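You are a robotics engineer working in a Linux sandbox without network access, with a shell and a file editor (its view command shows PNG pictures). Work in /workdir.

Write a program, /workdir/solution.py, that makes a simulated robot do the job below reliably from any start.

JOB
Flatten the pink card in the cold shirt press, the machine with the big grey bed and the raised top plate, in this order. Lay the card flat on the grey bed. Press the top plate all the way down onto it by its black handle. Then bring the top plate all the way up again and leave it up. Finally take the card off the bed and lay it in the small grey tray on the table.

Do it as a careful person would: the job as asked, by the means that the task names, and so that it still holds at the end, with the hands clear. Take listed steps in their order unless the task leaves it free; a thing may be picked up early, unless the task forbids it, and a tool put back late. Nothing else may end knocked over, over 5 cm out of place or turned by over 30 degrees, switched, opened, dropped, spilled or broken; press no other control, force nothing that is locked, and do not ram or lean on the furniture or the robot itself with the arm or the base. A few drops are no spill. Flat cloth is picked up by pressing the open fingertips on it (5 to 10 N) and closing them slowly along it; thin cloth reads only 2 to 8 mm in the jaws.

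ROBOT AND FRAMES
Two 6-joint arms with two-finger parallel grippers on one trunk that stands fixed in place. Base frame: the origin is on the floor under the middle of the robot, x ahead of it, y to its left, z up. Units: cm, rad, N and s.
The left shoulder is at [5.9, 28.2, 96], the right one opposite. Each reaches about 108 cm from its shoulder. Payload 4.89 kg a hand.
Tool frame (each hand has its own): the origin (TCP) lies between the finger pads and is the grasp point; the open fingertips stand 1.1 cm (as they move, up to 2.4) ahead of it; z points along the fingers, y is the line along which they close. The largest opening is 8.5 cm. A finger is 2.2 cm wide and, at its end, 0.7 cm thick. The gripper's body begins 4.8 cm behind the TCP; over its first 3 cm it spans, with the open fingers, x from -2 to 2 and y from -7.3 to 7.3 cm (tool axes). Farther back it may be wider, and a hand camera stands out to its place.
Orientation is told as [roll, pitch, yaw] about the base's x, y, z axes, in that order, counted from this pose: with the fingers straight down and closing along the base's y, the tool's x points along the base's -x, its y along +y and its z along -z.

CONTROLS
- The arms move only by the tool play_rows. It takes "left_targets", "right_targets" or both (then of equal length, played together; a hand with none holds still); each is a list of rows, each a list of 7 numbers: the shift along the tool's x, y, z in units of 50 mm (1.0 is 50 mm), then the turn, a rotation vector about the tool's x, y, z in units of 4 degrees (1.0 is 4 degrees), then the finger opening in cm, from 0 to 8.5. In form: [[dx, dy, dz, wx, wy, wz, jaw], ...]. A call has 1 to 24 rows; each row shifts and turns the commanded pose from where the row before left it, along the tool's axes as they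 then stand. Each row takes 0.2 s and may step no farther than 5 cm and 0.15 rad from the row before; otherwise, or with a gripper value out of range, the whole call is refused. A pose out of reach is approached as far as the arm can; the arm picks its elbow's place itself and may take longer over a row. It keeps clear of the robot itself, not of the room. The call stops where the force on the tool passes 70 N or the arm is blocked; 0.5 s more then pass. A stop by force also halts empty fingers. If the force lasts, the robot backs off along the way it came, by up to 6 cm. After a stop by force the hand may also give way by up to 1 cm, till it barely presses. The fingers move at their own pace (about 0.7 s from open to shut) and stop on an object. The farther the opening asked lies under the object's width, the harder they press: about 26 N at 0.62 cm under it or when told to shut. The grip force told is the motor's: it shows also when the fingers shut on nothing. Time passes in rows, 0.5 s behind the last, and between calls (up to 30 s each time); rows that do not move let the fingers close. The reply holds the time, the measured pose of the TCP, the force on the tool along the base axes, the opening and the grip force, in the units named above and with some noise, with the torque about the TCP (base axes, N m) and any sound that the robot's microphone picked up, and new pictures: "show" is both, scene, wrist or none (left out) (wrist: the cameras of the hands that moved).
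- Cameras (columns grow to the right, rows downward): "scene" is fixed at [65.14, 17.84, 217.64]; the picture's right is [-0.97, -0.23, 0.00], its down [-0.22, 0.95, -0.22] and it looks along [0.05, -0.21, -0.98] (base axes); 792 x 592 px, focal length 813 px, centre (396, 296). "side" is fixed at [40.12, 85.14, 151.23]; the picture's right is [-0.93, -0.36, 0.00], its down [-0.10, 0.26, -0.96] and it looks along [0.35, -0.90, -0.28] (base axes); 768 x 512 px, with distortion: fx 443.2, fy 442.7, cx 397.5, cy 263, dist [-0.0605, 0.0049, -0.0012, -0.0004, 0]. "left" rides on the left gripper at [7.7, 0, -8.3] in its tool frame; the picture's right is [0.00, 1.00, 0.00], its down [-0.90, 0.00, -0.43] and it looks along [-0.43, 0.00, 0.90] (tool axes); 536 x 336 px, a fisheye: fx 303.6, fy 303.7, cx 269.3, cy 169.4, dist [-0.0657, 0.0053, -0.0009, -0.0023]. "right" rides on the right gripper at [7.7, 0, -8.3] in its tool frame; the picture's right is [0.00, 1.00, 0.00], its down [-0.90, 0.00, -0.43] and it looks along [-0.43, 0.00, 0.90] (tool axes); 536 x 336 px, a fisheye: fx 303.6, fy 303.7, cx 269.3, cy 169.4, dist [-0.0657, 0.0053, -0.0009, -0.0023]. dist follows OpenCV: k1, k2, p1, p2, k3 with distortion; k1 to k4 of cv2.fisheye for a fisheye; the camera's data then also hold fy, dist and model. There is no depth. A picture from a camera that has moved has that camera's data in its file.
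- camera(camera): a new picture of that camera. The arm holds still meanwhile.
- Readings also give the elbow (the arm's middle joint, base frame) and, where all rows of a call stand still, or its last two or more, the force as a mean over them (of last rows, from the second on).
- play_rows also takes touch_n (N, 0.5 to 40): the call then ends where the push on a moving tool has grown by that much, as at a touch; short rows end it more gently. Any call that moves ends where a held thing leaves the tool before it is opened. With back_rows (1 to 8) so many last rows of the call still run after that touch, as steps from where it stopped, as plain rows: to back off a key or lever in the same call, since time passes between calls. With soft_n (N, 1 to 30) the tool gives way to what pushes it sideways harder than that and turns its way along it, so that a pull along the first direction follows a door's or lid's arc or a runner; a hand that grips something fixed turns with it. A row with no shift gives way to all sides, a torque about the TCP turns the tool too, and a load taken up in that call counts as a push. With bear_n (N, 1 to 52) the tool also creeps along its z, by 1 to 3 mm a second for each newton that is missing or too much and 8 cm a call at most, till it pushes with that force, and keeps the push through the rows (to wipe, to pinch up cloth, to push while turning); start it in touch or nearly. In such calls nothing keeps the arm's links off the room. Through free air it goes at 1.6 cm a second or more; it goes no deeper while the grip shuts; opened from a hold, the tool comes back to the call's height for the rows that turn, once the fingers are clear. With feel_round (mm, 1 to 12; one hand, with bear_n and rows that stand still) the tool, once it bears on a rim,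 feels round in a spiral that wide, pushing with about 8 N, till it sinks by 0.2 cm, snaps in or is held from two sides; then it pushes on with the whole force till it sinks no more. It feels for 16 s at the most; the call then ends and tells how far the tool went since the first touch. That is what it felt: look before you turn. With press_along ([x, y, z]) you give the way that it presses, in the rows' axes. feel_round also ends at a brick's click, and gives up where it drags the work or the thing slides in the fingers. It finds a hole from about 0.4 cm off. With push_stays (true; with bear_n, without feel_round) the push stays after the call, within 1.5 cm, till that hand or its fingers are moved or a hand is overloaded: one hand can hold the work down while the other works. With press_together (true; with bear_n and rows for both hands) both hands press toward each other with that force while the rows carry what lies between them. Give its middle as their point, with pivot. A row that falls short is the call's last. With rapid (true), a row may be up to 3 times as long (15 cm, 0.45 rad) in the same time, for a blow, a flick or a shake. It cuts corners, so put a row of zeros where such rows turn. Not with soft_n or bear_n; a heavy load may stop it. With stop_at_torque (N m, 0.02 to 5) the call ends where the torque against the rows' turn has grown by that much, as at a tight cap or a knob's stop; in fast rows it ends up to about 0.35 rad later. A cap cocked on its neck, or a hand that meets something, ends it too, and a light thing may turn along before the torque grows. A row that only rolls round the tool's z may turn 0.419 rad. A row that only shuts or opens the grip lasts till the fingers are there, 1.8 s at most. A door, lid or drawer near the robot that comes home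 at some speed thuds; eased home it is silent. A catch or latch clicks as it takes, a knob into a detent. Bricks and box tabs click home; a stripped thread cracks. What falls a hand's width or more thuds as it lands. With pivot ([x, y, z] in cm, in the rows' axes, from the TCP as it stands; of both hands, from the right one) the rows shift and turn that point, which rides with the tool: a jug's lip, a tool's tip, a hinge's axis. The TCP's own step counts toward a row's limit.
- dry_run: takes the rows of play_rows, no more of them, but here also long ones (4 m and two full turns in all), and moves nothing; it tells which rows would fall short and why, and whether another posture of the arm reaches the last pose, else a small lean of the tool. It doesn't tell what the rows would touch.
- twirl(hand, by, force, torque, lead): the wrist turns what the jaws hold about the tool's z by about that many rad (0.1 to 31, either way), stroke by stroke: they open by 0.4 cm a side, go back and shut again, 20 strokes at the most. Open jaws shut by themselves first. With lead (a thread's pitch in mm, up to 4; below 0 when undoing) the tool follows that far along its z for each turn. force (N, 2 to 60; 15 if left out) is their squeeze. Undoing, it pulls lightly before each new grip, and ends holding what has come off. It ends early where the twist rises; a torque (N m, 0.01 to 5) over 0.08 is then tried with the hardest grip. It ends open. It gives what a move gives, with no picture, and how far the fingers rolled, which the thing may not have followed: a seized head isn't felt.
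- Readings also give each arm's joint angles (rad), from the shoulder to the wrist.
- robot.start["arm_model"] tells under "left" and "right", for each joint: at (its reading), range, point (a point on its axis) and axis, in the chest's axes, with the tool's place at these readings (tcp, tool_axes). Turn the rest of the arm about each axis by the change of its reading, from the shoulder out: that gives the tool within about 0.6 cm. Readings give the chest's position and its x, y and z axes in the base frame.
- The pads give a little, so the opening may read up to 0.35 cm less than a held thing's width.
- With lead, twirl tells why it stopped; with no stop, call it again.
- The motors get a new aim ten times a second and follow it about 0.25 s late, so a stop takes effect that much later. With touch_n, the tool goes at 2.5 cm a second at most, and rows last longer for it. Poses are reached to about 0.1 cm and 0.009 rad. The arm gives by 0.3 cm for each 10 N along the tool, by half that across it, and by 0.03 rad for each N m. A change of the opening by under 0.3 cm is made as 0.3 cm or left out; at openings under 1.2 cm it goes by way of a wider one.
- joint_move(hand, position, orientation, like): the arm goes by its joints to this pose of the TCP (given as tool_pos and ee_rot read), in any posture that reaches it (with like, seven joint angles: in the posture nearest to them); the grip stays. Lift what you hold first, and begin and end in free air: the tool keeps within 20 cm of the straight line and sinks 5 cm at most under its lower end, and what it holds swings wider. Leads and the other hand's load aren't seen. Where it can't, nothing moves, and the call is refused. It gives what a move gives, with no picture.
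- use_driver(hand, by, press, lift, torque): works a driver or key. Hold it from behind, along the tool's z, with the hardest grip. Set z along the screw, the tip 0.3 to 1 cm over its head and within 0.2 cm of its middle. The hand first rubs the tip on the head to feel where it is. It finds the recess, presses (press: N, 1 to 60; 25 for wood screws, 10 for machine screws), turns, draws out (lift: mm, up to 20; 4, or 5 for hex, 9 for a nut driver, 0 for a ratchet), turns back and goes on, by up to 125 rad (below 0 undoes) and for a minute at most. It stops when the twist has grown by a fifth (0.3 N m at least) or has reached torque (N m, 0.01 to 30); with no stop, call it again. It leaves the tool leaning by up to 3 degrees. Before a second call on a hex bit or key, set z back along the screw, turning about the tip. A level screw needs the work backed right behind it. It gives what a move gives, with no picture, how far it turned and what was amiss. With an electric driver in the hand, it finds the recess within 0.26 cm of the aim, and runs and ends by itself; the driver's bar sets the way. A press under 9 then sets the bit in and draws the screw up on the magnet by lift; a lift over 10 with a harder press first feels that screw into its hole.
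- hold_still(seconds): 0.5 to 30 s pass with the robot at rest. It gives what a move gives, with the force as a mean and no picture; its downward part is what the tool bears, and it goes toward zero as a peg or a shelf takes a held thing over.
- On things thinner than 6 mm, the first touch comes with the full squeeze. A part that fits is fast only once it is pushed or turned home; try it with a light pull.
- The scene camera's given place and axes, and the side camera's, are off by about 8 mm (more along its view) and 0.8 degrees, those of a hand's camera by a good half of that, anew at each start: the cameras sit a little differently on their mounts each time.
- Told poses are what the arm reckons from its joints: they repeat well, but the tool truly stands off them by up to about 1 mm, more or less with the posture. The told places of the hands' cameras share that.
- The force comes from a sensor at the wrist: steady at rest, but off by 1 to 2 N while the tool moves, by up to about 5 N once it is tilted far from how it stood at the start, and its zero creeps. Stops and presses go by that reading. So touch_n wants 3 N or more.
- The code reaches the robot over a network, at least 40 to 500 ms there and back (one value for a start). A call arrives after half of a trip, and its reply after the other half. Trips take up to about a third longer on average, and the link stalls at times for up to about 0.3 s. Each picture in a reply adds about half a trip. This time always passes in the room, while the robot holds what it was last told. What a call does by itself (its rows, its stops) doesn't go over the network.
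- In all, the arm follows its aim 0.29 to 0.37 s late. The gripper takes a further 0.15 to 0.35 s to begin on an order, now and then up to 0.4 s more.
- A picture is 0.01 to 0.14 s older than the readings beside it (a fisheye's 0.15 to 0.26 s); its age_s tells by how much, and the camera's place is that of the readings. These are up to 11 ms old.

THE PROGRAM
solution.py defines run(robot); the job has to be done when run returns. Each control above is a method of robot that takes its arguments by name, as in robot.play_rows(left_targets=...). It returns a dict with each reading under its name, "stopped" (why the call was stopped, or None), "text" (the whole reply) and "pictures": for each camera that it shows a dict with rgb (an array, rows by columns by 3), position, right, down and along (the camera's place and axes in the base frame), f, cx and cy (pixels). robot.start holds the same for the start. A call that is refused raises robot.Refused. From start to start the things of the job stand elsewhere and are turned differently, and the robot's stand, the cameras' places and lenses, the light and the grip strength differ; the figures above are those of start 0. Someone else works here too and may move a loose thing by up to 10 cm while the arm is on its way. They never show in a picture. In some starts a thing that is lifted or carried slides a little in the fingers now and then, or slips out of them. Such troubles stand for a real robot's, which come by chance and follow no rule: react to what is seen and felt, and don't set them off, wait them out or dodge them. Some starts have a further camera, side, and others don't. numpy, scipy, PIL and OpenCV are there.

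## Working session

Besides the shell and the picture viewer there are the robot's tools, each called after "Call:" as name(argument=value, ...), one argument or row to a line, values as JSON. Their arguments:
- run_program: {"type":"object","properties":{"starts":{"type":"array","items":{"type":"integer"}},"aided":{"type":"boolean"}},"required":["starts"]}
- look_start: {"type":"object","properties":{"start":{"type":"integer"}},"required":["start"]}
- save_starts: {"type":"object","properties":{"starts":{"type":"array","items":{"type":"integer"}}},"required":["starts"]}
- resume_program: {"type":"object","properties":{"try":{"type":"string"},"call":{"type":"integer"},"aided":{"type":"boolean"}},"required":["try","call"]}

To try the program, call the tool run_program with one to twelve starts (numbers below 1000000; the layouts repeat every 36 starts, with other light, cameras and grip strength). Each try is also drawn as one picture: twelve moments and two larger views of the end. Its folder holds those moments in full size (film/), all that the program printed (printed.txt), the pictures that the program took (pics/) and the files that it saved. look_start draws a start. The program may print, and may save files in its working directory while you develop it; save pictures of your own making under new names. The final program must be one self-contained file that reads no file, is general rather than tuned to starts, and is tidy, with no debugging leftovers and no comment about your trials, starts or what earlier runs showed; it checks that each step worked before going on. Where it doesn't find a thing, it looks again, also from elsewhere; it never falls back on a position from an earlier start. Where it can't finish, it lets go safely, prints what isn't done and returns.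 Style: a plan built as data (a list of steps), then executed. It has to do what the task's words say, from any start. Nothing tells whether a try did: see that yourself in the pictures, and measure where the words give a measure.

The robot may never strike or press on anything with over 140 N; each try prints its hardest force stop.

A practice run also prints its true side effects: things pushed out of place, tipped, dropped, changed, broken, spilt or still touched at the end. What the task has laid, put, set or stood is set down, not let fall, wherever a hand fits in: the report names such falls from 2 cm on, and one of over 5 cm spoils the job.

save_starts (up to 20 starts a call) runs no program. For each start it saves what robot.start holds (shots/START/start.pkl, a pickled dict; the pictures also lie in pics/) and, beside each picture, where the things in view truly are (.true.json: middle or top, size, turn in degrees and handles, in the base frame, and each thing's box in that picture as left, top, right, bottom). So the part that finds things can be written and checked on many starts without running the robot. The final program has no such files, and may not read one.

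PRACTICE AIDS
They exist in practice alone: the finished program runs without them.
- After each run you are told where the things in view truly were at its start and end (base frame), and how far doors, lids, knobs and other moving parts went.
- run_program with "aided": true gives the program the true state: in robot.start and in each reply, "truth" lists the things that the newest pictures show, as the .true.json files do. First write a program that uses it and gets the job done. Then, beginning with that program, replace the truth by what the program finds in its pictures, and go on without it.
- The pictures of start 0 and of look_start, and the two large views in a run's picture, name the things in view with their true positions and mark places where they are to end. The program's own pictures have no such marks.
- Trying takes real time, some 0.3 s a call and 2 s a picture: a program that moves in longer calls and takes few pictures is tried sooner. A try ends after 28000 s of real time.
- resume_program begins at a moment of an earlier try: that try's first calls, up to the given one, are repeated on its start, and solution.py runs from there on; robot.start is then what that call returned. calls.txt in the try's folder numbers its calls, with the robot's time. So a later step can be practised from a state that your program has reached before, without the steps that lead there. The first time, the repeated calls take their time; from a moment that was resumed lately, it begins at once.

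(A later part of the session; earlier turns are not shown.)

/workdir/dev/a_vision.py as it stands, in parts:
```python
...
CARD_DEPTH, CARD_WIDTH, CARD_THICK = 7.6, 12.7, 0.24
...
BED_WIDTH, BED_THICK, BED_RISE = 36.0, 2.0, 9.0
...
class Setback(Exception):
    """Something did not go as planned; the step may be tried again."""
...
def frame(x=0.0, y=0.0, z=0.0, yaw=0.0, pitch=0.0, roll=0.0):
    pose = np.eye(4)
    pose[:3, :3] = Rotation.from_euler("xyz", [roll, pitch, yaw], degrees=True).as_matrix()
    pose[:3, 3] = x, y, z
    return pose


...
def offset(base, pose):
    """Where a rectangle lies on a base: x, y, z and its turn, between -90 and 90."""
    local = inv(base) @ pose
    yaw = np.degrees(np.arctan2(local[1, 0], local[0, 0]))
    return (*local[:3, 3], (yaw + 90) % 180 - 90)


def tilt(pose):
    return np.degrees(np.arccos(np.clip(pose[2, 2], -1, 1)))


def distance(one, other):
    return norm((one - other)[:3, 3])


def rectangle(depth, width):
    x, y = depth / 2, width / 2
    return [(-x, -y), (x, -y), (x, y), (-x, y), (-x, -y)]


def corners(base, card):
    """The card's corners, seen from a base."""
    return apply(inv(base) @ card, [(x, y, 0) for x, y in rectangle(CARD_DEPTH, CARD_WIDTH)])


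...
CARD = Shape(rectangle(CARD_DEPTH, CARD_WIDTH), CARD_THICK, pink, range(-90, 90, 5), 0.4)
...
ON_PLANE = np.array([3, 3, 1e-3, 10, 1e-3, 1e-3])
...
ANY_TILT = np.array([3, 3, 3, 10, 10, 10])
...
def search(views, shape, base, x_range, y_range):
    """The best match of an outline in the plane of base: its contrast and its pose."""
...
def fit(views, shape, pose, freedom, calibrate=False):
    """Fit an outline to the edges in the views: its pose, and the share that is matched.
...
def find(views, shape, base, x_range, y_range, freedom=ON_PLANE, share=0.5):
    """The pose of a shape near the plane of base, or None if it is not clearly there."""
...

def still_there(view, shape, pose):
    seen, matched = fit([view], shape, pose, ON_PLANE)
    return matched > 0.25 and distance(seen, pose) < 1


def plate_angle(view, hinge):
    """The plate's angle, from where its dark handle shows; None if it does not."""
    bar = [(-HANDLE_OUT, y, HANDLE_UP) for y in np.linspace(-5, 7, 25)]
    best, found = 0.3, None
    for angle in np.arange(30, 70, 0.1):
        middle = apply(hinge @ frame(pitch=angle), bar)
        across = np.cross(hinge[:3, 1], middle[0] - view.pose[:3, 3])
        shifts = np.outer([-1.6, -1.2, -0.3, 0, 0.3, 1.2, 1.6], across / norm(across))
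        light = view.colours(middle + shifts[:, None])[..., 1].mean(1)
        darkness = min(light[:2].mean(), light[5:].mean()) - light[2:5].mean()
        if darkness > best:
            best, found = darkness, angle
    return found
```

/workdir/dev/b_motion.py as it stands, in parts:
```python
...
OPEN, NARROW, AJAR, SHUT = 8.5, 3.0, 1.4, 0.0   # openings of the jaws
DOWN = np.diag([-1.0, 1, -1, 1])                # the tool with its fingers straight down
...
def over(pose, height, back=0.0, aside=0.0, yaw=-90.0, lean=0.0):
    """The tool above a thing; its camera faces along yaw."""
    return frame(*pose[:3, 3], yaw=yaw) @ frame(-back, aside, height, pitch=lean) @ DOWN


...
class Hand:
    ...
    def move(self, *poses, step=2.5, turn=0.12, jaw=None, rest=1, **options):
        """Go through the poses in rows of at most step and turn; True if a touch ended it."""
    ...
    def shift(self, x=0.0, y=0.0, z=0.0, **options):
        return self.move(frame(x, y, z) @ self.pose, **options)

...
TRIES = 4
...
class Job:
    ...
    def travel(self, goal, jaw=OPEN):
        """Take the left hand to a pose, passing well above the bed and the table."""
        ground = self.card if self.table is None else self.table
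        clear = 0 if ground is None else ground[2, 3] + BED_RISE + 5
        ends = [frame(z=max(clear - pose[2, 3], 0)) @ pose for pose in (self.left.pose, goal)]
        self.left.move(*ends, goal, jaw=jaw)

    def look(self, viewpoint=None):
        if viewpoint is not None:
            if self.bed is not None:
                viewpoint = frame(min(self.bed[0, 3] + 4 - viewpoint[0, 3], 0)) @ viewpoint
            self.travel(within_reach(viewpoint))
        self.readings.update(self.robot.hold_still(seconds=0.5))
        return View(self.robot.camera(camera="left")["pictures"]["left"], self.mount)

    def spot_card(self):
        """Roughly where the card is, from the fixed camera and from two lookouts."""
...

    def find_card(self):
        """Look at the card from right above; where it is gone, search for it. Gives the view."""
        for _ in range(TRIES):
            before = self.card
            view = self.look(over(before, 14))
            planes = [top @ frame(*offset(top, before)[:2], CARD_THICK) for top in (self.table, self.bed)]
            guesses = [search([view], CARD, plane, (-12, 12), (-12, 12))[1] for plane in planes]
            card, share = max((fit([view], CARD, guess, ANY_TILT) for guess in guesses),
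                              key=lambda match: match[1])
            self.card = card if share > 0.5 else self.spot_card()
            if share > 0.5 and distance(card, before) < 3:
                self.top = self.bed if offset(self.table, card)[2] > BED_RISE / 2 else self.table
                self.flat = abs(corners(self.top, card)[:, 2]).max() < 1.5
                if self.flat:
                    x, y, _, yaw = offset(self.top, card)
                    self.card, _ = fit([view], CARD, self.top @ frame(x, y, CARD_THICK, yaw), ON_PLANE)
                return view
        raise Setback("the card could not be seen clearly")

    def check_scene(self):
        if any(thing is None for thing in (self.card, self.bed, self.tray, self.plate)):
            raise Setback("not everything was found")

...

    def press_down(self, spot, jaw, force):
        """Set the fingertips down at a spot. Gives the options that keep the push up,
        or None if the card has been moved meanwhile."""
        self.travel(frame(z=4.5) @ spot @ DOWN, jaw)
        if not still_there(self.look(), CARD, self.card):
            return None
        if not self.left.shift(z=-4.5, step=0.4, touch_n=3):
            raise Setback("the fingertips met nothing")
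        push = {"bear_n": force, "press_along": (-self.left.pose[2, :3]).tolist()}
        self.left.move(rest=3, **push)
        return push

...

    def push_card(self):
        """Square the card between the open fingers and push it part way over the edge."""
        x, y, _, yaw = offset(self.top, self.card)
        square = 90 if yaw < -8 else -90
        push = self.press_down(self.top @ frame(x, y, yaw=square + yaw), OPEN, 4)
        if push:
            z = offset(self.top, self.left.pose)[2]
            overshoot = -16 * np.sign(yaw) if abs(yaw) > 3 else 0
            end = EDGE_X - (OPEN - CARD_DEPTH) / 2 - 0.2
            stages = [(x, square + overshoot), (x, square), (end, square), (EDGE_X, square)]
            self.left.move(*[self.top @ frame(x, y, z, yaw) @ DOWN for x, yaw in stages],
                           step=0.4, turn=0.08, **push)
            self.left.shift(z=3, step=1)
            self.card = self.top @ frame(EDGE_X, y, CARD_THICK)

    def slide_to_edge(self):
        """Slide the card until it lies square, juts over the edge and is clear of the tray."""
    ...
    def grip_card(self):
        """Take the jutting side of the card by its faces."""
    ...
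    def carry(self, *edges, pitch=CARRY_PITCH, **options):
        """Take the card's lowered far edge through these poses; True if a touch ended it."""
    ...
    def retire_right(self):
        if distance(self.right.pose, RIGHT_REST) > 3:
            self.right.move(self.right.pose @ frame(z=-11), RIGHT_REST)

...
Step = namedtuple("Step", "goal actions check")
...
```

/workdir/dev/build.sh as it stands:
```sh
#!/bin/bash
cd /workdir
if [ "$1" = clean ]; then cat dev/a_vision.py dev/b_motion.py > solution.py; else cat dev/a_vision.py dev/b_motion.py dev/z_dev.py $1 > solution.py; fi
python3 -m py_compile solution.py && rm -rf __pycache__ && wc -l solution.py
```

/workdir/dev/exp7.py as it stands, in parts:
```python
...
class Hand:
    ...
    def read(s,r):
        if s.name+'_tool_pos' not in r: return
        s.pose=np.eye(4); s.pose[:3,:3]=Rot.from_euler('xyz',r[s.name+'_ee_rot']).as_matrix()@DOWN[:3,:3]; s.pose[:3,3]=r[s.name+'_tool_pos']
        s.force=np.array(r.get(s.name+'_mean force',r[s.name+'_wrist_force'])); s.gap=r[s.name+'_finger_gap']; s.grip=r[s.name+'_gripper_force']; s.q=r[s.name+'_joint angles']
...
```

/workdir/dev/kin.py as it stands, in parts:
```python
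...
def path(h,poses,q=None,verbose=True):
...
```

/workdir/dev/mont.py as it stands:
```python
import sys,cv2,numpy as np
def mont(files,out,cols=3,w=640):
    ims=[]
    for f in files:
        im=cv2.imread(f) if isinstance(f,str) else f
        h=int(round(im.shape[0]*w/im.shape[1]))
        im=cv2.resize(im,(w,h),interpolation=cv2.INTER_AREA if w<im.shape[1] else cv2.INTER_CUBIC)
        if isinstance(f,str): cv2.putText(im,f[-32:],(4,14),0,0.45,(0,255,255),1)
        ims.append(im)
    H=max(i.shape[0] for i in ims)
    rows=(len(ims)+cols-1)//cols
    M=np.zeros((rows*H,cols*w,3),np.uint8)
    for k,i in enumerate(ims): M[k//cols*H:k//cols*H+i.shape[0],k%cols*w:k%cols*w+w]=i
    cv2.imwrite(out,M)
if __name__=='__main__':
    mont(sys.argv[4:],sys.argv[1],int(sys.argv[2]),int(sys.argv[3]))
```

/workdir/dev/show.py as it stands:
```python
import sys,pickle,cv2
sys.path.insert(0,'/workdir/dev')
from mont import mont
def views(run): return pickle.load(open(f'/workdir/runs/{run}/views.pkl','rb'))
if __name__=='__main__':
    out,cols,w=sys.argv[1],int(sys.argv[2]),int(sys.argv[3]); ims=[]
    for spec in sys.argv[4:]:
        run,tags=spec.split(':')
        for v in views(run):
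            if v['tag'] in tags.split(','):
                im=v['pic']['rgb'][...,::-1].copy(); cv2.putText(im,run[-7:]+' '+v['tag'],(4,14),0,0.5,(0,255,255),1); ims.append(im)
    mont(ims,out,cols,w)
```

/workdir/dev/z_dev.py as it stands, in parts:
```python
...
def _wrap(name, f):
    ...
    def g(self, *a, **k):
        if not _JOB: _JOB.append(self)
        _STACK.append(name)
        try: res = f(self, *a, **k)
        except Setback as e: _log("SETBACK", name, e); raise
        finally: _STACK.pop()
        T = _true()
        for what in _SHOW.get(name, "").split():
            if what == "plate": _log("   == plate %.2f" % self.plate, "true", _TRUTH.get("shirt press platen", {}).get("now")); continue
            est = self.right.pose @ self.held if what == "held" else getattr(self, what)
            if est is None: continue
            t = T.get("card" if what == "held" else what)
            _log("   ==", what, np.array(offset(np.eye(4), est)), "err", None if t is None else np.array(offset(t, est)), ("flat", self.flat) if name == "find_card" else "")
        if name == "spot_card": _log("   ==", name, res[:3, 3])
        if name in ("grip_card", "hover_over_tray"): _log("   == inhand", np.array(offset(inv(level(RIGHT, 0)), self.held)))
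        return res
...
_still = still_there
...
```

View /workdir/dev/m1.png

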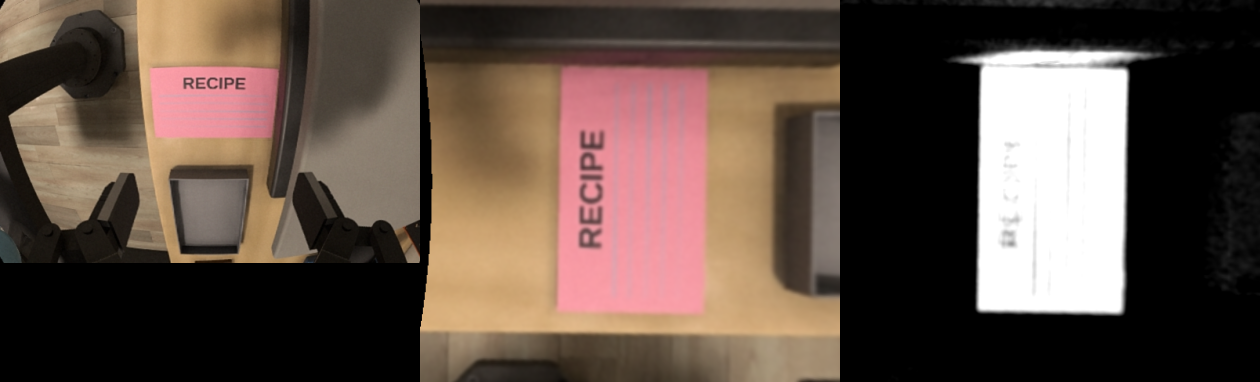

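```bash
cd /workdir; python3 - <<'E'
p='/workdir/dev/b_motion.py'; s=open(p).read()
def rep(a,b):
    global s
    assert s.count(a)==1,(s.count(a),a); s=s.replace(a,b)
def between(a,b,new):
    global s
    i=s.index(a); j=s.index(b,i); s=s[:i]+new+s[j:]
between("    def find_card(self):","    def check_scene",'''    def find_card(self):
        """Look at the card from right above; where it is gone, search for it. Gives the view."""
        for _ in range(TRIES):
            before = self.card
            view = self.look(over(before, 14))
            card = match_card(view, [top @ frame(*offset(top, before)[:2], CARD_THICK)
                                     for top in (self.table, self.bed)])
            self.card = self.spot_card() if card is None else card
            if card is not None and distance(card, before) < 3:
                self.top = self.bed if offset(self.bed, card)[2] > -1.5 else self.table
                self.flat = abs(corners(self.top, card)[:, 2]).max() < 1.5
                return view
        raise Setback("the card could not be seen clearly")

''')
between("    def press_down(self","    def push_card",'''    def press_down(self, spot, jaw, force, slack):
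        """Set the fingertips down at a spot. Gives the options that keep the push up,
        or None if the card has meanwhile been moved by more than the slack."""
        self.travel(frame(z=4.5) @ spot @ DOWN, jaw)
        if not still_there(self.look(), CARD, self.card, slack):
            return None
        if not self.left.shift(z=-6, step=0.4, touch_n=3):
            raise Setback("the fingertips met nothing")
        push = {"bear_n": force, "press_along": (-self.left.pose[2, :3]).tolist()}
        self.left.move(rest=3, **push)
        return push

    def drag_card(self, goal, force=6):
        """Drag the card under the fingertips; the hand leans back to fit under the plate."""
        x, y, z, _ = offset(self.top, self.card)
        if self.flat:
            x = max(x - 2, 3)
        else:
            points = corners(self.top, self.card)
            x, y, z = (points[points[:, 2].argsort()[:2]].mean(0) + (x, y, z)) / 2
        push = self.press_down(self.top @ frame(x, y, z, pitch=-25), NARROW, force, slack=2)
        if push:
            way = (goal - self.card)[:2, 3]
            self.left.shift(*way, step=0.7, **push)
            self.left.shift(z=2)
            self.card = frame(*way) @ self.card

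''')
rep("yaw=square + yaw), OPEN, 4)","yaw=square + yaw), OPEN, 4, slack=1)")
open(p,'w').write(s)
p='/workdir/dev/a_vision.py'; s=open(p).read()
between("def still_there","def plate_angle",'''def still_there(view, shape, pose, slack=1.0):
    seen = find([view], shape, pose, (-10, 10), (-10, 10), share=0.2)
    return seen is not None and distance(seen, pose) < slack


def match_card(view, planes):
    """The card's pose on one of the planes, or tilted if that fits clearly better; or None."""
    best, card = 0.5, None
    for plane in planes:
        _, guess = search([view], CARD, plane, (-12, 12), (-12, 12))
        for freedom, handicap in ((ON_PLANE, 0), (ANY_TILT, 0.1)):
            pose, matched = fit([view], CARD, guess, freedom)
            if matched - handicap > best:
                best, card = matched - handicap, pose
    return card


''')
rep("for x, y in rectangle(CARD_DEPTH, CARD_WIDTH)])","for x, y in rectangle(CARD_DEPTH, CARD_WIDTH)[1:]])")
open(p,'w').write(s)
p='/workdir/dev/z_dev.py'; s=open(p).read()
rep('''def still_there(view, shape, pose):
    r = _still(view, shape, pose);''','''def still_there(view, shape, pose, *a):
    r = _still(view, shape, pose, *a);''')
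rep('''("flat", self.flat) if name == "find_card" else "")''','''("flat", bool(self.flat), "tilt %.0f true" % tilt(est), _TRUTH.get("tape log card", {}).get("tilt")) if name == "find_card" else "")''')
open(p,'w').write(s)
E
cat > dev/test_drop.py <<'E'
# test harness: drop the card somewhere on the way, then let the plan's own step recover
def _case(job):
    k = _TRUTH["tape log card"]; return CASES[(round(k["centre"][1] * 10), )] 
def _drop(job):
    kind, v = _JOB_CASE[0]
    job.slide_to_edge(); job.grip_card()
    _, y, z, _ = offset(job.bed, job.right.pose @ job.held)
    if kind == "tray":
        job.carry(job.bed @ frame(-4.5, y, 4.5 - BED_RISE))
        f = 1 - v / 19
        job.carry(job.bed @ frame(-4.5 - 1.9 * f, -19 + v, 4.5 - f - BED_RISE), pitch=25 + 5 * f)
    else:
        job.carry(job.bed @ frame(-7, y, 3 - BED_RISE), job.bed @ frame(-4.5, y, 1.5), job.bed @ frame(v, y, 1.5))
    job.right.move(job.right.pose @ frame(z=-4), step=4, jaw=3)
    job.card = job.right.pose @ frame(z=4) @ job.held
    job.retire_right()
    job.robot.camera(camera="scene")
    k = _TRUTH["tape log card"]; print("case", kind, v, "landed", np.round(np.array(k["centre"]) - job.bed[:3, 3], 1), k["yaw"], k["tilt"])
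_JOB_CASE = []
_run2 = run
def run(robot):
    global PLAN
    y = [t for t in robot.start["truth"] if t["name"] == "tape log card"][0]["centre"][1]
    _JOB_CASE.append(CASES[round(y, 1)])
    PLAN = [PLAN[0], Step("drop", [_drop], lambda job: None), PLAN[4 if _JOB_CASE[0][0] == "tray" else 1], PLAN[5]]
    step = PLAN[2]
    PLAN[2] = Step(step.goal, [], step.check)
    _perform = perform; first = [True]
    def acts(job):
        if first[0]: first[0] = False; return
        for a in step.actions: a(job)
    PLAN[2] = Step(step.goal, [acts], step.check)
    _run2(robot)
E
cat > dev/cases.py <<'E'
CASES = {7.9: ("tray", 11), 4.7: ("tray", 8.5), 8.4: ("tray", 6), 15.3: ("tray", 3), 11.6: ("bed", -1), 10.4: ("bed", 2)}
E
dev/build.sh "dev/test_drop.py dev/cases.py"
```

```text
955 solution.py
```

Call:
run_program(
  starts=[0,1,4,10,22,28],
  aided=true,
)

```text
start 0: the program ran to its end; ended at 615 s after 304 calls; force stops 0; side effects: card on the floor; card was dropped, not set down; picture: runs/015_start0/film.png
truly, at the start (base frame, cm): tape log card middle [62.2, 7.9, 86.1], turned -89.0 degrees; shirt press bed top [87.0, 4.0, 95.0], turned -90.0 degrees; shirt press platen middle [95.1, 4.0, 117.4], turned to 55.0 degrees (shut 0.0, open 55.0); blank badge tray top [63.0, -15.0, 86.3], turned -90.0 degrees; old notes cassette middle [64.0, -32.0, 86.4], turned -85.0 degrees; blank badge tray middle [63.0, -15.0, 87.0], turned -90.0 degrees; badge press lever middle [92.5, -36.0, 126.8], turned to -0.0 degrees (shut 0.0, open 60.0); scrap tape reel middle [66.0, -49.0, 86.5], turned 15.0 degrees
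truly, at the end (base frame, cm): tape log card middle [47.2, -2.0, 0.1], turned -99.0 degrees; shirt press bed top [87.0, 4.0, 95.0], turned -90.0 degrees; shirt press platen middle [95.1, 4.0, 117.4], turned to 55.0 degrees (shut 0.0, open 55.0); blank badge tray top [63.0, -15.0, 86.3], turned -90.0 degrees; old notes cassette middle [64.0, -32.0, 86.4], turned -85.0 degrees; scrap tape reel middle [66.0, -49.0, 86.5], turned 15.0 degrees; blank badge tray middle [63.0, -15.0, 87.0], turned -90.0 degrees; bulk eraser switch middle [76.0, -59.0, 90.3], turned to -0.0 degrees (shut 0.0, open 50.0)
truly, parts that move: shirt press platen turns from 0 (shut) to 55 (open) degrees: 55 at the start, 55 to 55 on the way, 55 at the end; badge press lever turns from 0 (shut) to 60 (open) degrees: -0 at the start, -0 to -0 on the way, -0 at the end; bulk eraser switch turns from 0 (shut) to 50 (open) degrees: -0 at the start, -0 to -0 on the way, -0 at the end; badge press ram slides from 0 (shut) to 52 (open) mm: 0 at the start, 0 to 0 on the way, 0 at the end; shirt press switch turns from 0 (shut) to 50 (open) degrees: -0 at the start, -0 to -0 on the way, -0 at the end
case tray 11 landed [-22.9  -6.1 -94.9] -99.0 180
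Setback in check_in_tray: the card is not in sight
Setback in acts: the card is not in sight
Setback in check_in_tray: the card is not in sight
Setback in acts: the card is not in sight
Setback in check_in_tray: the card is not in sight
Setback in acts: the card is not in sight
Setback in check_in_tray: the card is not in sight
Not done: lay the card in the tray; move the hands clear.

start 1: the program ran to its end; ended at 810 s after 445 calls; force stops 0; side effects: card on the floor; card was dropped, not set down; picture: runs/015_start1/film.png
truly, at the start (base frame, cm): tape log card middle [64.0, 4.7, 86.1], turned 108.0 degrees; shirt press bed top [87.0, 4.0, 95.0], turned -90.0 degrees; shirt press platen middle [95.1, 4.0, 117.4], turned to 55.0 degrees (shut 0.0, open 55.0); blank badge tray top [63.0, -15.0, 86.3], turned -90.0 degrees; old notes cassette middle [64.0, -32.0, 86.4], turned -85.0 degrees; blank badge tray middle [63.0, -15.0, 87.0], turned -90.0 degrees; badge press lever middle [92.5, -36.0, 126.8], turned to -0.0 degrees (shut 0.0, open 60.0); scrap tape reel middle [66.0, -49.0, 86.5], turned 15.0 degrees
truly, at the end (base frame, cm): tape log card middle [45.9, -14.2, 0.1], turned 15.0 degrees; shirt press bed top [87.0, 4.0, 95.0], turned -90.0 degrees; shirt press platen middle [95.1, 4.0, 117.4], turned to 55.0 degrees (shut 0.0, open 55.0); blank badge tray top [63.0, -15.0, 86.3], turned -90.0 degrees; old notes cassette middle [64.0, -32.0, 86.4], turned -85.0 degrees; scrap tape reel middle [66.0, -49.0, 86.5], turned 15.0 degrees; blank badge tray middle [63.0, -15.0, 87.0], turned -90.0 degrees
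truly, parts that move: shirt press platen turns from 0 (shut) to 55 (open) degrees: 55 at the start, 55 to 55 on the way, 55 at the end; badge press lever turns from 0 (shut) to 60 (open) degrees: -0 at the start, -0 to -0 on the way, -0 at the end; bulk eraser switch turns from 0 (shut) to 50 (open) degrees: -0 at the start, -0 to -0 on the way, -0 at the end; badge press ram slides from 0 (shut) to 52 (open) mm: 0 at the start, 0 to 0 on the way, 0 at the end; shirt press switch turns from 0 (shut) to 50 (open) degrees: -0 at the start, -0 to -0 on the way, -0 at the end
case tray 8.5 landed [-24.1 -18.3 -94.9] 15.0 0
Setback in check_in_tray: the card could not be seen clearly
Setback in acts: the card could not be seen clearly
Setback in check_in_tray: the card could not be seen clearly
Setback in acts: the card could not be seen clearly
Setback in check_in_tray: the card could not be seen clearly
Setback in acts: the card could not be seen clearly
Setback in check_in_tray: the card could not be seen clearly
Not done: lay the card in the tray; move the hands clear.

start 4: the program ran to its end; ended at 544 s after 307 calls; force stops 0; side effects: card on the floor; card was dropped, not set down; picture: runs/015_start4/film.png
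truly, at the start (base frame, cm): tape log card middle [64.5, 8.4, 86.1], turned 79.0 degrees; shirt press bed top [87.0, 4.0, 95.0], turned -90.0 degrees; shirt press platen middle [95.1, 4.0, 117.4], turned to 55.0 degrees (shut 0.0, open 55.0); blank badge tray top [63.0, -15.0, 86.3], turned -90.0 degrees; old notes cassette middle [64.0, -32.0, 86.4], turned -85.0 degrees; blank badge tray middle [63.0, -15.0, 87.0], turned -90.0 degrees; badge press lever middle [92.5, -36.0, 126.8], turned to -0.0 degrees (shut 0.0, open 60.0); scrap tape reel middle [66.0, -49.0, 86.5], turned 15.0 degrees
truly, at the end (base frame, cm): tape log card middle [26.3, -9.2, 0.1], turned 88.0 degrees; shirt press bed top [87.0, 4.0, 95.0], turned -90.0 degrees; shirt press platen middle [95.1, 4.0, 117.4], turned to 55.0 degrees (shut 0.0, open 55.0); blank badge tray top [63.0, -15.0, 86.3], turned -90.0 degrees; old notes cassette middle [64.0, -32.0, 86.4], turned -85.0 degrees; scrap tape reel middle [66.0, -49.0, 86.5], turned 15.0 degrees; blank badge tray middle [63.0, -15.0, 87.0], turned -90.0 degrees; bulk eraser switch middle [76.0, -59.0, 90.3], turned to -0.0 degrees (shut 0.0, open 50.0)
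truly, parts that move: shirt press platen turns from 0 (shut) to 55 (open) degrees: 55 at the start, 55 to 55 on the way, 55 at the end; badge press lever turns from 0 (shut) to 60 (open) degrees: -0 at the start, -0 to -0 on the way, -0 at the end; bulk eraser switch turns from 0 (shut) to 50 (open) degrees: -0 at the start, -0 to -0 on the way, -0 at the end; badge press ram slides from 0 (shut) to 52 (open) mm: 0 at the start, 0 to 0 on the way, 0 at the end; shirt press switch turns from 0 (shut) to 50 (open) degrees: -0 at the start, -0 to -0 on the way, -0 at the end
case tray 6 landed [-43.9 -13.3 -94.9] 88.0 0
Setback in check_in_tray: the card is not in sight
Setback in acts: the card is not in sight
Setback in check_in_tray: the card is not in sight
Setback in acts: the card is not in sight
Setback in check_in_tray: the card is not in sight
Setback in acts: the card is not in sight
Setback in check_in_tray: the card is not in sight
Not done: lay the card in the tray; move the hands clear.

start 10: the program ran to its end; ended at 573 s after 295 calls; force stops 0; side effects: card on the floor; card was dropped, not set down; picture: runs/015_start10/film.png
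truly, at the start (base frame, cm): tape log card middle [63.2, 15.3, 86.1], turned 89.0 degrees; shirt press bed top [87.0, 9.0, 95.0], turned -90.0 degrees; shirt press platen middle [95.1, 9.0, 117.4], turned to 55.0 degrees (shut 0.0, open 55.0); blank badge tray top [63.0, -10.0, 86.3], turned -90.0 degrees; old notes cassette middle [64.0, -27.0, 86.4], turned -85.0 degrees; badge press lever middle [92.5, -31.0, 126.8], turned to -0.0 degrees (shut 0.0, open 60.0); scrap tape reel middle [66.0, -44.0, 86.5], turned 15.0 degrees; blank badge tray middle [63.0, -10.0, 87.0], turned -90.0 degrees
truly, at the end (base frame, cm): tape log card middle [44.4, -8.8, 0.1], turned 92.0 degrees; shirt press bed top [87.0, 9.0, 95.0], turned -90.0 degrees; shirt press platen middle [95.1, 9.0, 117.4], turned to 55.0 degrees (shut 0.0, open 55.0); blank badge tray top [63.0, -10.0, 86.3], turned -90.0 degrees; old notes cassette middle [64.0, -27.0, 86.4], turned -85.0 degrees; scrap tape reel middle [66.0, -44.0, 86.5], turned 15.0 degrees; blank badge tray middle [63.0, -10.0, 87.0], turned -90.0 degrees; bulk eraser switch middle [76.0, -54.0, 90.3], turned to -0.0 degrees (shut 0.0, open 50.0); sticky tape reel middle [66.2, -64.0, 86.5], turned 25.0 degrees
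truly, parts that move: shirt press platen turns from 0 (shut) to 55 (open) degrees: 55 at the start, 55 to 55 on the way, 55 at the end; badge press lever turns from 0 (shut) to 60 (open) degrees: -0 at the start, -0 to -0 on the way, -0 at the end; bulk eraser switch turns from 0 (shut) to 50 (open) degrees: -0 at the start, -0 to -0 on the way, -0 at the end; shirt press switch turns from 0 (shut) to 50 (open) degrees: -0 at the start, -0 to -0 on the way, -0 at the end; badge press ram slides from 0 (shut) to 52 (open) mm: 0 at the start, 0 to 0 on the way, 0 at the end
case tray 3 landed [-25.6 -17.8 -95. ] 92.0 180
Setback in check_in_tray: the card is not in sight
Setback in acts: the card is not in sight
Setback in check_in_tray: the card is not in sight
Setback in acts: the card is not in sight
Setback in check_in_tray: the card is not in sight
Setback in acts: the card is not in sight
Setback in check_in_tray: the card is not in sight
Not done: lay the card in the tray; move the hands clear.

start 22: the program ran to its end; ended at 262 s after 115 calls; force stops 3, the hardest at 114 N; side effects: card doesn't lie flat; picture: runs/015_start22/film.png
truly, at the start (base frame, cm): tape log card middle [63.9, 11.6, 86.1], turned -90.0 degrees; shirt press bed top [87.0, 9.0, 95.0], turned -90.0 degrees; shirt press platen middle [95.1, 9.0, 117.4], turned to 55.0 degrees (shut 0.0, open 55.0); blank badge tray top [63.0, -10.0, 86.3], turned -90.0 degrees; old notes cassette middle [64.0, -27.0, 86.4], turned -85.0 degrees; badge press lever middle [92.5, -31.0, 126.8], turned to -0.0 degrees (shut 0.0, open 60.0); scrap tape reel middle [66.0, -44.0, 86.5], turned 15.0 degrees; blank badge tray middle [63.0, -10.0, 87.0], turned -90.0 degrees
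truly, at the end (base frame, cm): tape log card middle [67.9, 10.4, 88.0], turned -90.0 degrees; shirt press bed top [87.0, 9.0, 95.0], turned -90.0 degrees; shirt press platen middle [95.1, 9.0, 117.4], turned to 55.0 degrees (shut 0.0, open 55.0); blank badge tray top [63.0, -10.0, 86.3], turned -90.0 degrees; old notes cassette middle [64.0, -27.0, 86.4], turned -85.0 degrees; scrap tape reel middle [66.0, -44.0, 86.5], turned 15.0 degrees; blank badge tray middle [63.0, -10.0, 87.0], turned -90.0 degrees; bulk eraser switch middle [76.0, -54.0, 90.3], turned to -0.0 degrees (shut 0.0, open 50.0); sticky tape reel middle [66.2, -64.0, 86.5], turned 25.0 degrees
truly, parts that move: shirt press platen turns from 0 (shut) to 55 (open) degrees: 55 at the start, 55 to 55 on the way, 55 at the end; badge press lever turns from 0 (shut) to 60 (open) degrees: -0 at the start, -0 to -0 on the way, -0 at the end; bulk eraser switch turns from 0 (shut) to 50 (open) degrees: -0 at the start, -0 to -0 on the way, -0 at the end; shirt press switch turns from 0 (shut) to 50 (open) degrees: -0 at the start, -0 to -0 on the way, -0 at the end; badge press ram slides from 0 (shut) to 52 (open) mm: 0 at the start, 0 to 0 on the way, 0 at the end
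case bed -1 landed [-2.3  1.2 -7.2] -90.0 151
Setback in check_on_bed: the card does not lie flat on the bed
Setback in acts: stopped in row 19 (left hand): the force on the tool passed its limit at 114 N (the readings are from after the stop); the commanded pose is now the measured one
Setback in check_on_bed: the card does not lie flat on the bed
Setback in acts: stopped in row 19 (left hand): the force on the tool passed its limit at 84 N (the readings are from after the stop); the commanded pose is now the measured one
Setback in check_on_bed: the card does not lie flat on the bed
Setback in acts: stopped in row 19 (left hand): the force on the tool passed its limit at 104 N (the readings are from after the stop); the commanded pose is now the measured one
Setback in check_on_bed: the card does not lie flat on the bed
Not done: lay the card flat on the bed; move the hands clear.

start 28: the program ran to its end; ended at 265 s after 126 calls; force stops 0; side effects: none; picture: runs/015_start28/film.png
truly, at the start (base frame, cm): tape log card middle [63.6, 10.4, 86.1], turned -111.0 degrees; shirt press bed top [87.0, 4.0, 95.0], turned -90.0 degrees; shirt press platen middle [95.1, 4.0, 117.4], turned to 55.0 degrees (shut 0.0, open 55.0); blank badge tray top [63.0, -15.0, 86.3], turned -90.0 degrees; old notes cassette middle [64.0, -32.0, 86.4], turned -85.0 degrees; blank badge tray middle [63.0, -15.0, 87.0], turned -90.0 degrees; badge press lever middle [92.5, -36.0, 126.8], turned to -0.0 degrees (shut 0.0, open 60.0); scrap tape reel middle [66.0, -49.0, 86.5], turned 15.0 degrees
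truly, at the end (base frame, cm): 
truly, parts that move: shirt press platen turns from 0 (shut) to 55 (open) degrees: 55 at the start, 55 to 55 on the way, 55 at the end; badge press lever turns from 0 (shut) to 60 (open) degrees: -0 at the start, -0 to -0 on the way, -0 at the end; bulk eraser switch turns from 0 (shut) to 50 (open) degrees: -0 at the start, -0 to -0 on the way, -0 at the end; badge press ram slides from 0 (shut) to 52 (open) mm: 0 at the start, 0 to 0 on the way, 0 at the end; shirt press switch turns from 0 (shut) to 50 (open) degrees: -0 at the start, -0 to -0 on the way, -0 at the end
case bed 2 landed [-1.4  1.4  3.2] -90.0 25
Setback in check_on_bed: the card does not lie flat on the bed
Done: the card was pressed and lies in the tray.
```

```bash
cd /workdir; grep -v "search\|CAM\|   fit" runs/015_start0/log.txt | sed -n '/== inhand/,$p' | head -7 | cut -c1-140; echo; grep -v "search\|CAM" runs/015_start22/log.txt | sed -n '/== inhand/,$p' | sed -n 2,42p | grep -v "retire_left\|let_go\|find_card t" | cut -c1-150; echo; grep -v "search\|CAM\|   fit" runs/015_start28/log.txt | sed -n '/== inhand/,$p' | grep "== card\|SETB\|retire_right\|drag" | cut -c1-140 | head; python3 - <<'E'
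import sys; sys.path.insert(0,'dev')
from show import views; from mont import mont
import glob
ims=[]
V=views('015_start22'); i=[k for k,v in enumerate(V) if v['cam']=='scene'][1]
ims+=[v['pic']['rgb'][...,::-1].copy() for v in V[i+1:i+3]]
V=views('015_start1'); i=[k for k,v in enumerate(V) if v['cam']=='scene'][1]
ims+=[V[i]['pic']['rgb'][150:490,200:742,::-1].copy()]
mont(ims,'dev/m1.png',3,440)
E
```

```text
   == inhand [ 4.06  0.    0.12 -0.28]
#79  t=163 r p=[58.59  4.54 93.92] F=[ 1.4 -3.1  0. ] gap=0.23 g=20.6 
#80  t=165 r p=[57.95 -3.98 93.84] F=[ 1.8 -2.5 -0.1] gap=0.23 g=20.3 
#81  t=166 r p=[54.33 -4.04 95.67] F=[ 1.7 -2.8  0.3] gap=2.99 g=0.1 
#82 retire_right t=171 r p=[ 43.96 -36.03 111.91] F=[ 1.9 -2.9 -0.1] gap=2.99 g=0.1  heard: thud, thud
#84 find_card t=176 l p=[ 61.63  -3.88 106.03] F=[ 0.2  0.4 -0.2] gap=8.51 g=0.1 
#87 spot_card t=183 l p=[ 50.2   34.06 120.08] F=[-0.5  0.   0.1] gap=8.51 g=0.0 

#70  t=150 r p=[ 62.2   10.28 100.07] F=[-1.6  2.9  1.8] gap=0.25 g=29.3 
#71  t=152 r p=[ 58.57  10.36 101.75] F=[-0.4  2.6  2. ] gap=3.01 g=0.0 
#72 retire_right t=158 r p=[ 43.94 -35.98 112.08] F=[-0.6  3.2  1.8] gap=3.01 g=0.0 
#73 retire_right t=159 r p=[ 43.94 -35.97 112.08] F=[-0.7  3.3  1.8] gap=3.01 g=0.0 
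      fit card 1 share 0.50 [67.31 10.41 86.43  0.53] tilt 0.0
      fit card 1 share 0.80 [68.16 10.45 87.04 -0.91] tilt 32.5
      fit card 1 share 0.39 [65.99 10.81 95.43  0.51] tilt 0.0
      fit card 1 share 0.39 [65.96 10.83 95.62  0.36] tilt 1.8
      fit card 1 share 0.49 [68.53 10.39 86.43  0.42] tilt 0.0
      fit card 1 share 0.88 [67.42 10.47 87.49  2.33] tilt 39.8
      fit card 1 share 0.29 [ 63.49  13.56  95.43 -89.72] tilt 0.0
      fit card 1 share 0.38 [ 64.02  13.57  94.08 -89.64] tilt 29.7
   == card [67.42 10.47 87.49  2.33] err [-0.48  0.07 -0.65  2.33] ('flat', False, 'tilt 40 true', 151)
SETBACK check_on_bed the card does not lie flat on the bed
      fit card 1 share 0.50 [67.35 10.4  86.43  0.41] tilt 0.0
      fit card 1 share 0.80 [68.29 10.41 86.5  -1.41] tilt 33.0
      fit card 1 share 0.29 [ 72.2   13.6   95.43 -89.66] tilt 0.0
      fit card 1 share 0.39 [ 71.32  13.75  98.75 -89.42] tilt 30.7
   == card [68.29 10.41 86.5  -1.41] err [ 0.39  0.01 -1.64 -1.41] ('flat', False, 'tilt 33 true', 151)
#86 press_down t=186 l p=[69.75 10.31 97.5 ] F=[-5.1  0.2  5.2] gap=2.88 g=0.6 stopped in row 19 (left hand): the force on the tool passed its limit a
SETBACK press_down stopped in row 19 (left hand): the force on the tool passed its limit at 114 N (the readings are from after the stop); the commande
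SETBACK drag_card stopped in row 19 (left hand): the force on the tool passed its limit at 114 N (the readings are from after the stop); the commanded
SETBACK slide_to_edge stopped in row 19 (left hand): the force on the tool passed its limit at 114 N (the readings are from after the stop); the comma
      fit card 1 share 0.49 [67.01 10.41 86.43  0.39] tilt 0.0
      fit card 1 share 0.86 [67.4  10.49 87.55  2.28] tilt 40.1
      fit card 1 share 0.29 [ 63.49  13.59  95.43 -89.7 ] tilt 0.0
      fit card 1 share 0.38 [ 64.03  13.61  93.93 -89.61] tilt 29.3
   == card [67.4  10.49 87.55  2.28] err [-0.5   0.09 -0.59  2.28] ('flat', False, 'tilt 40 true', 151)
SETBACK check_on_bed the card does not lie flat on the bed
      fit card 1 share 0.49 [67.35 10.41 86.43  0.45] tilt 0.0

#75 retire_right t=159 r p=[ 43.98 -36.03 112.01] F=[0.2 0.1 1. ] gap=3.0 g=0.0 
   == card [65.41  6.14 86.38 -6.24] err [ -3.39   0.54 -12.06  -6.24] ('flat', True, 'tilt 0 true', 25)
SETBACK check_on_bed the card does not lie flat on the bed
   == card [65.43  6.13 86.38 -6.25] err [ -3.37   0.53 -12.06  -6.25] ('flat', True, 'tilt 0 true', 25)
#93 drag_card t=191 l p=[59.02  5.14 88.81] F=[2.3 2.4 4.6] gap=3.0 g=0.2 ('bear_n', 6) 
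#94 drag_card t=192 l p=[58.96  5.13 90.62] F=[ 1.1  1.3 -0.8] gap=3.0 g=0.0 
   == card [61.03  5.16 86.38 -6.58] err [0.11 0.18 0.14 0.42] ('flat', True, 'tilt 0 true', 180)
   == card [57.17  4.92 86.38 -0.04] err [ 0.07  0.12  0.14 -0.04] ('flat', True, 'tilt 0 true', 180)
#121 retire_right t=254 r p=[ 43.96 -36.11 111.76] F=[0.9 0.6 1.8] gap=1.4 g=0.0 
   == card [77.81  4.24 95.38 -1.53] err [-0.69  0.14 -1.16 -1.53] ('flat', True, 'tilt 0 true', 160)
```

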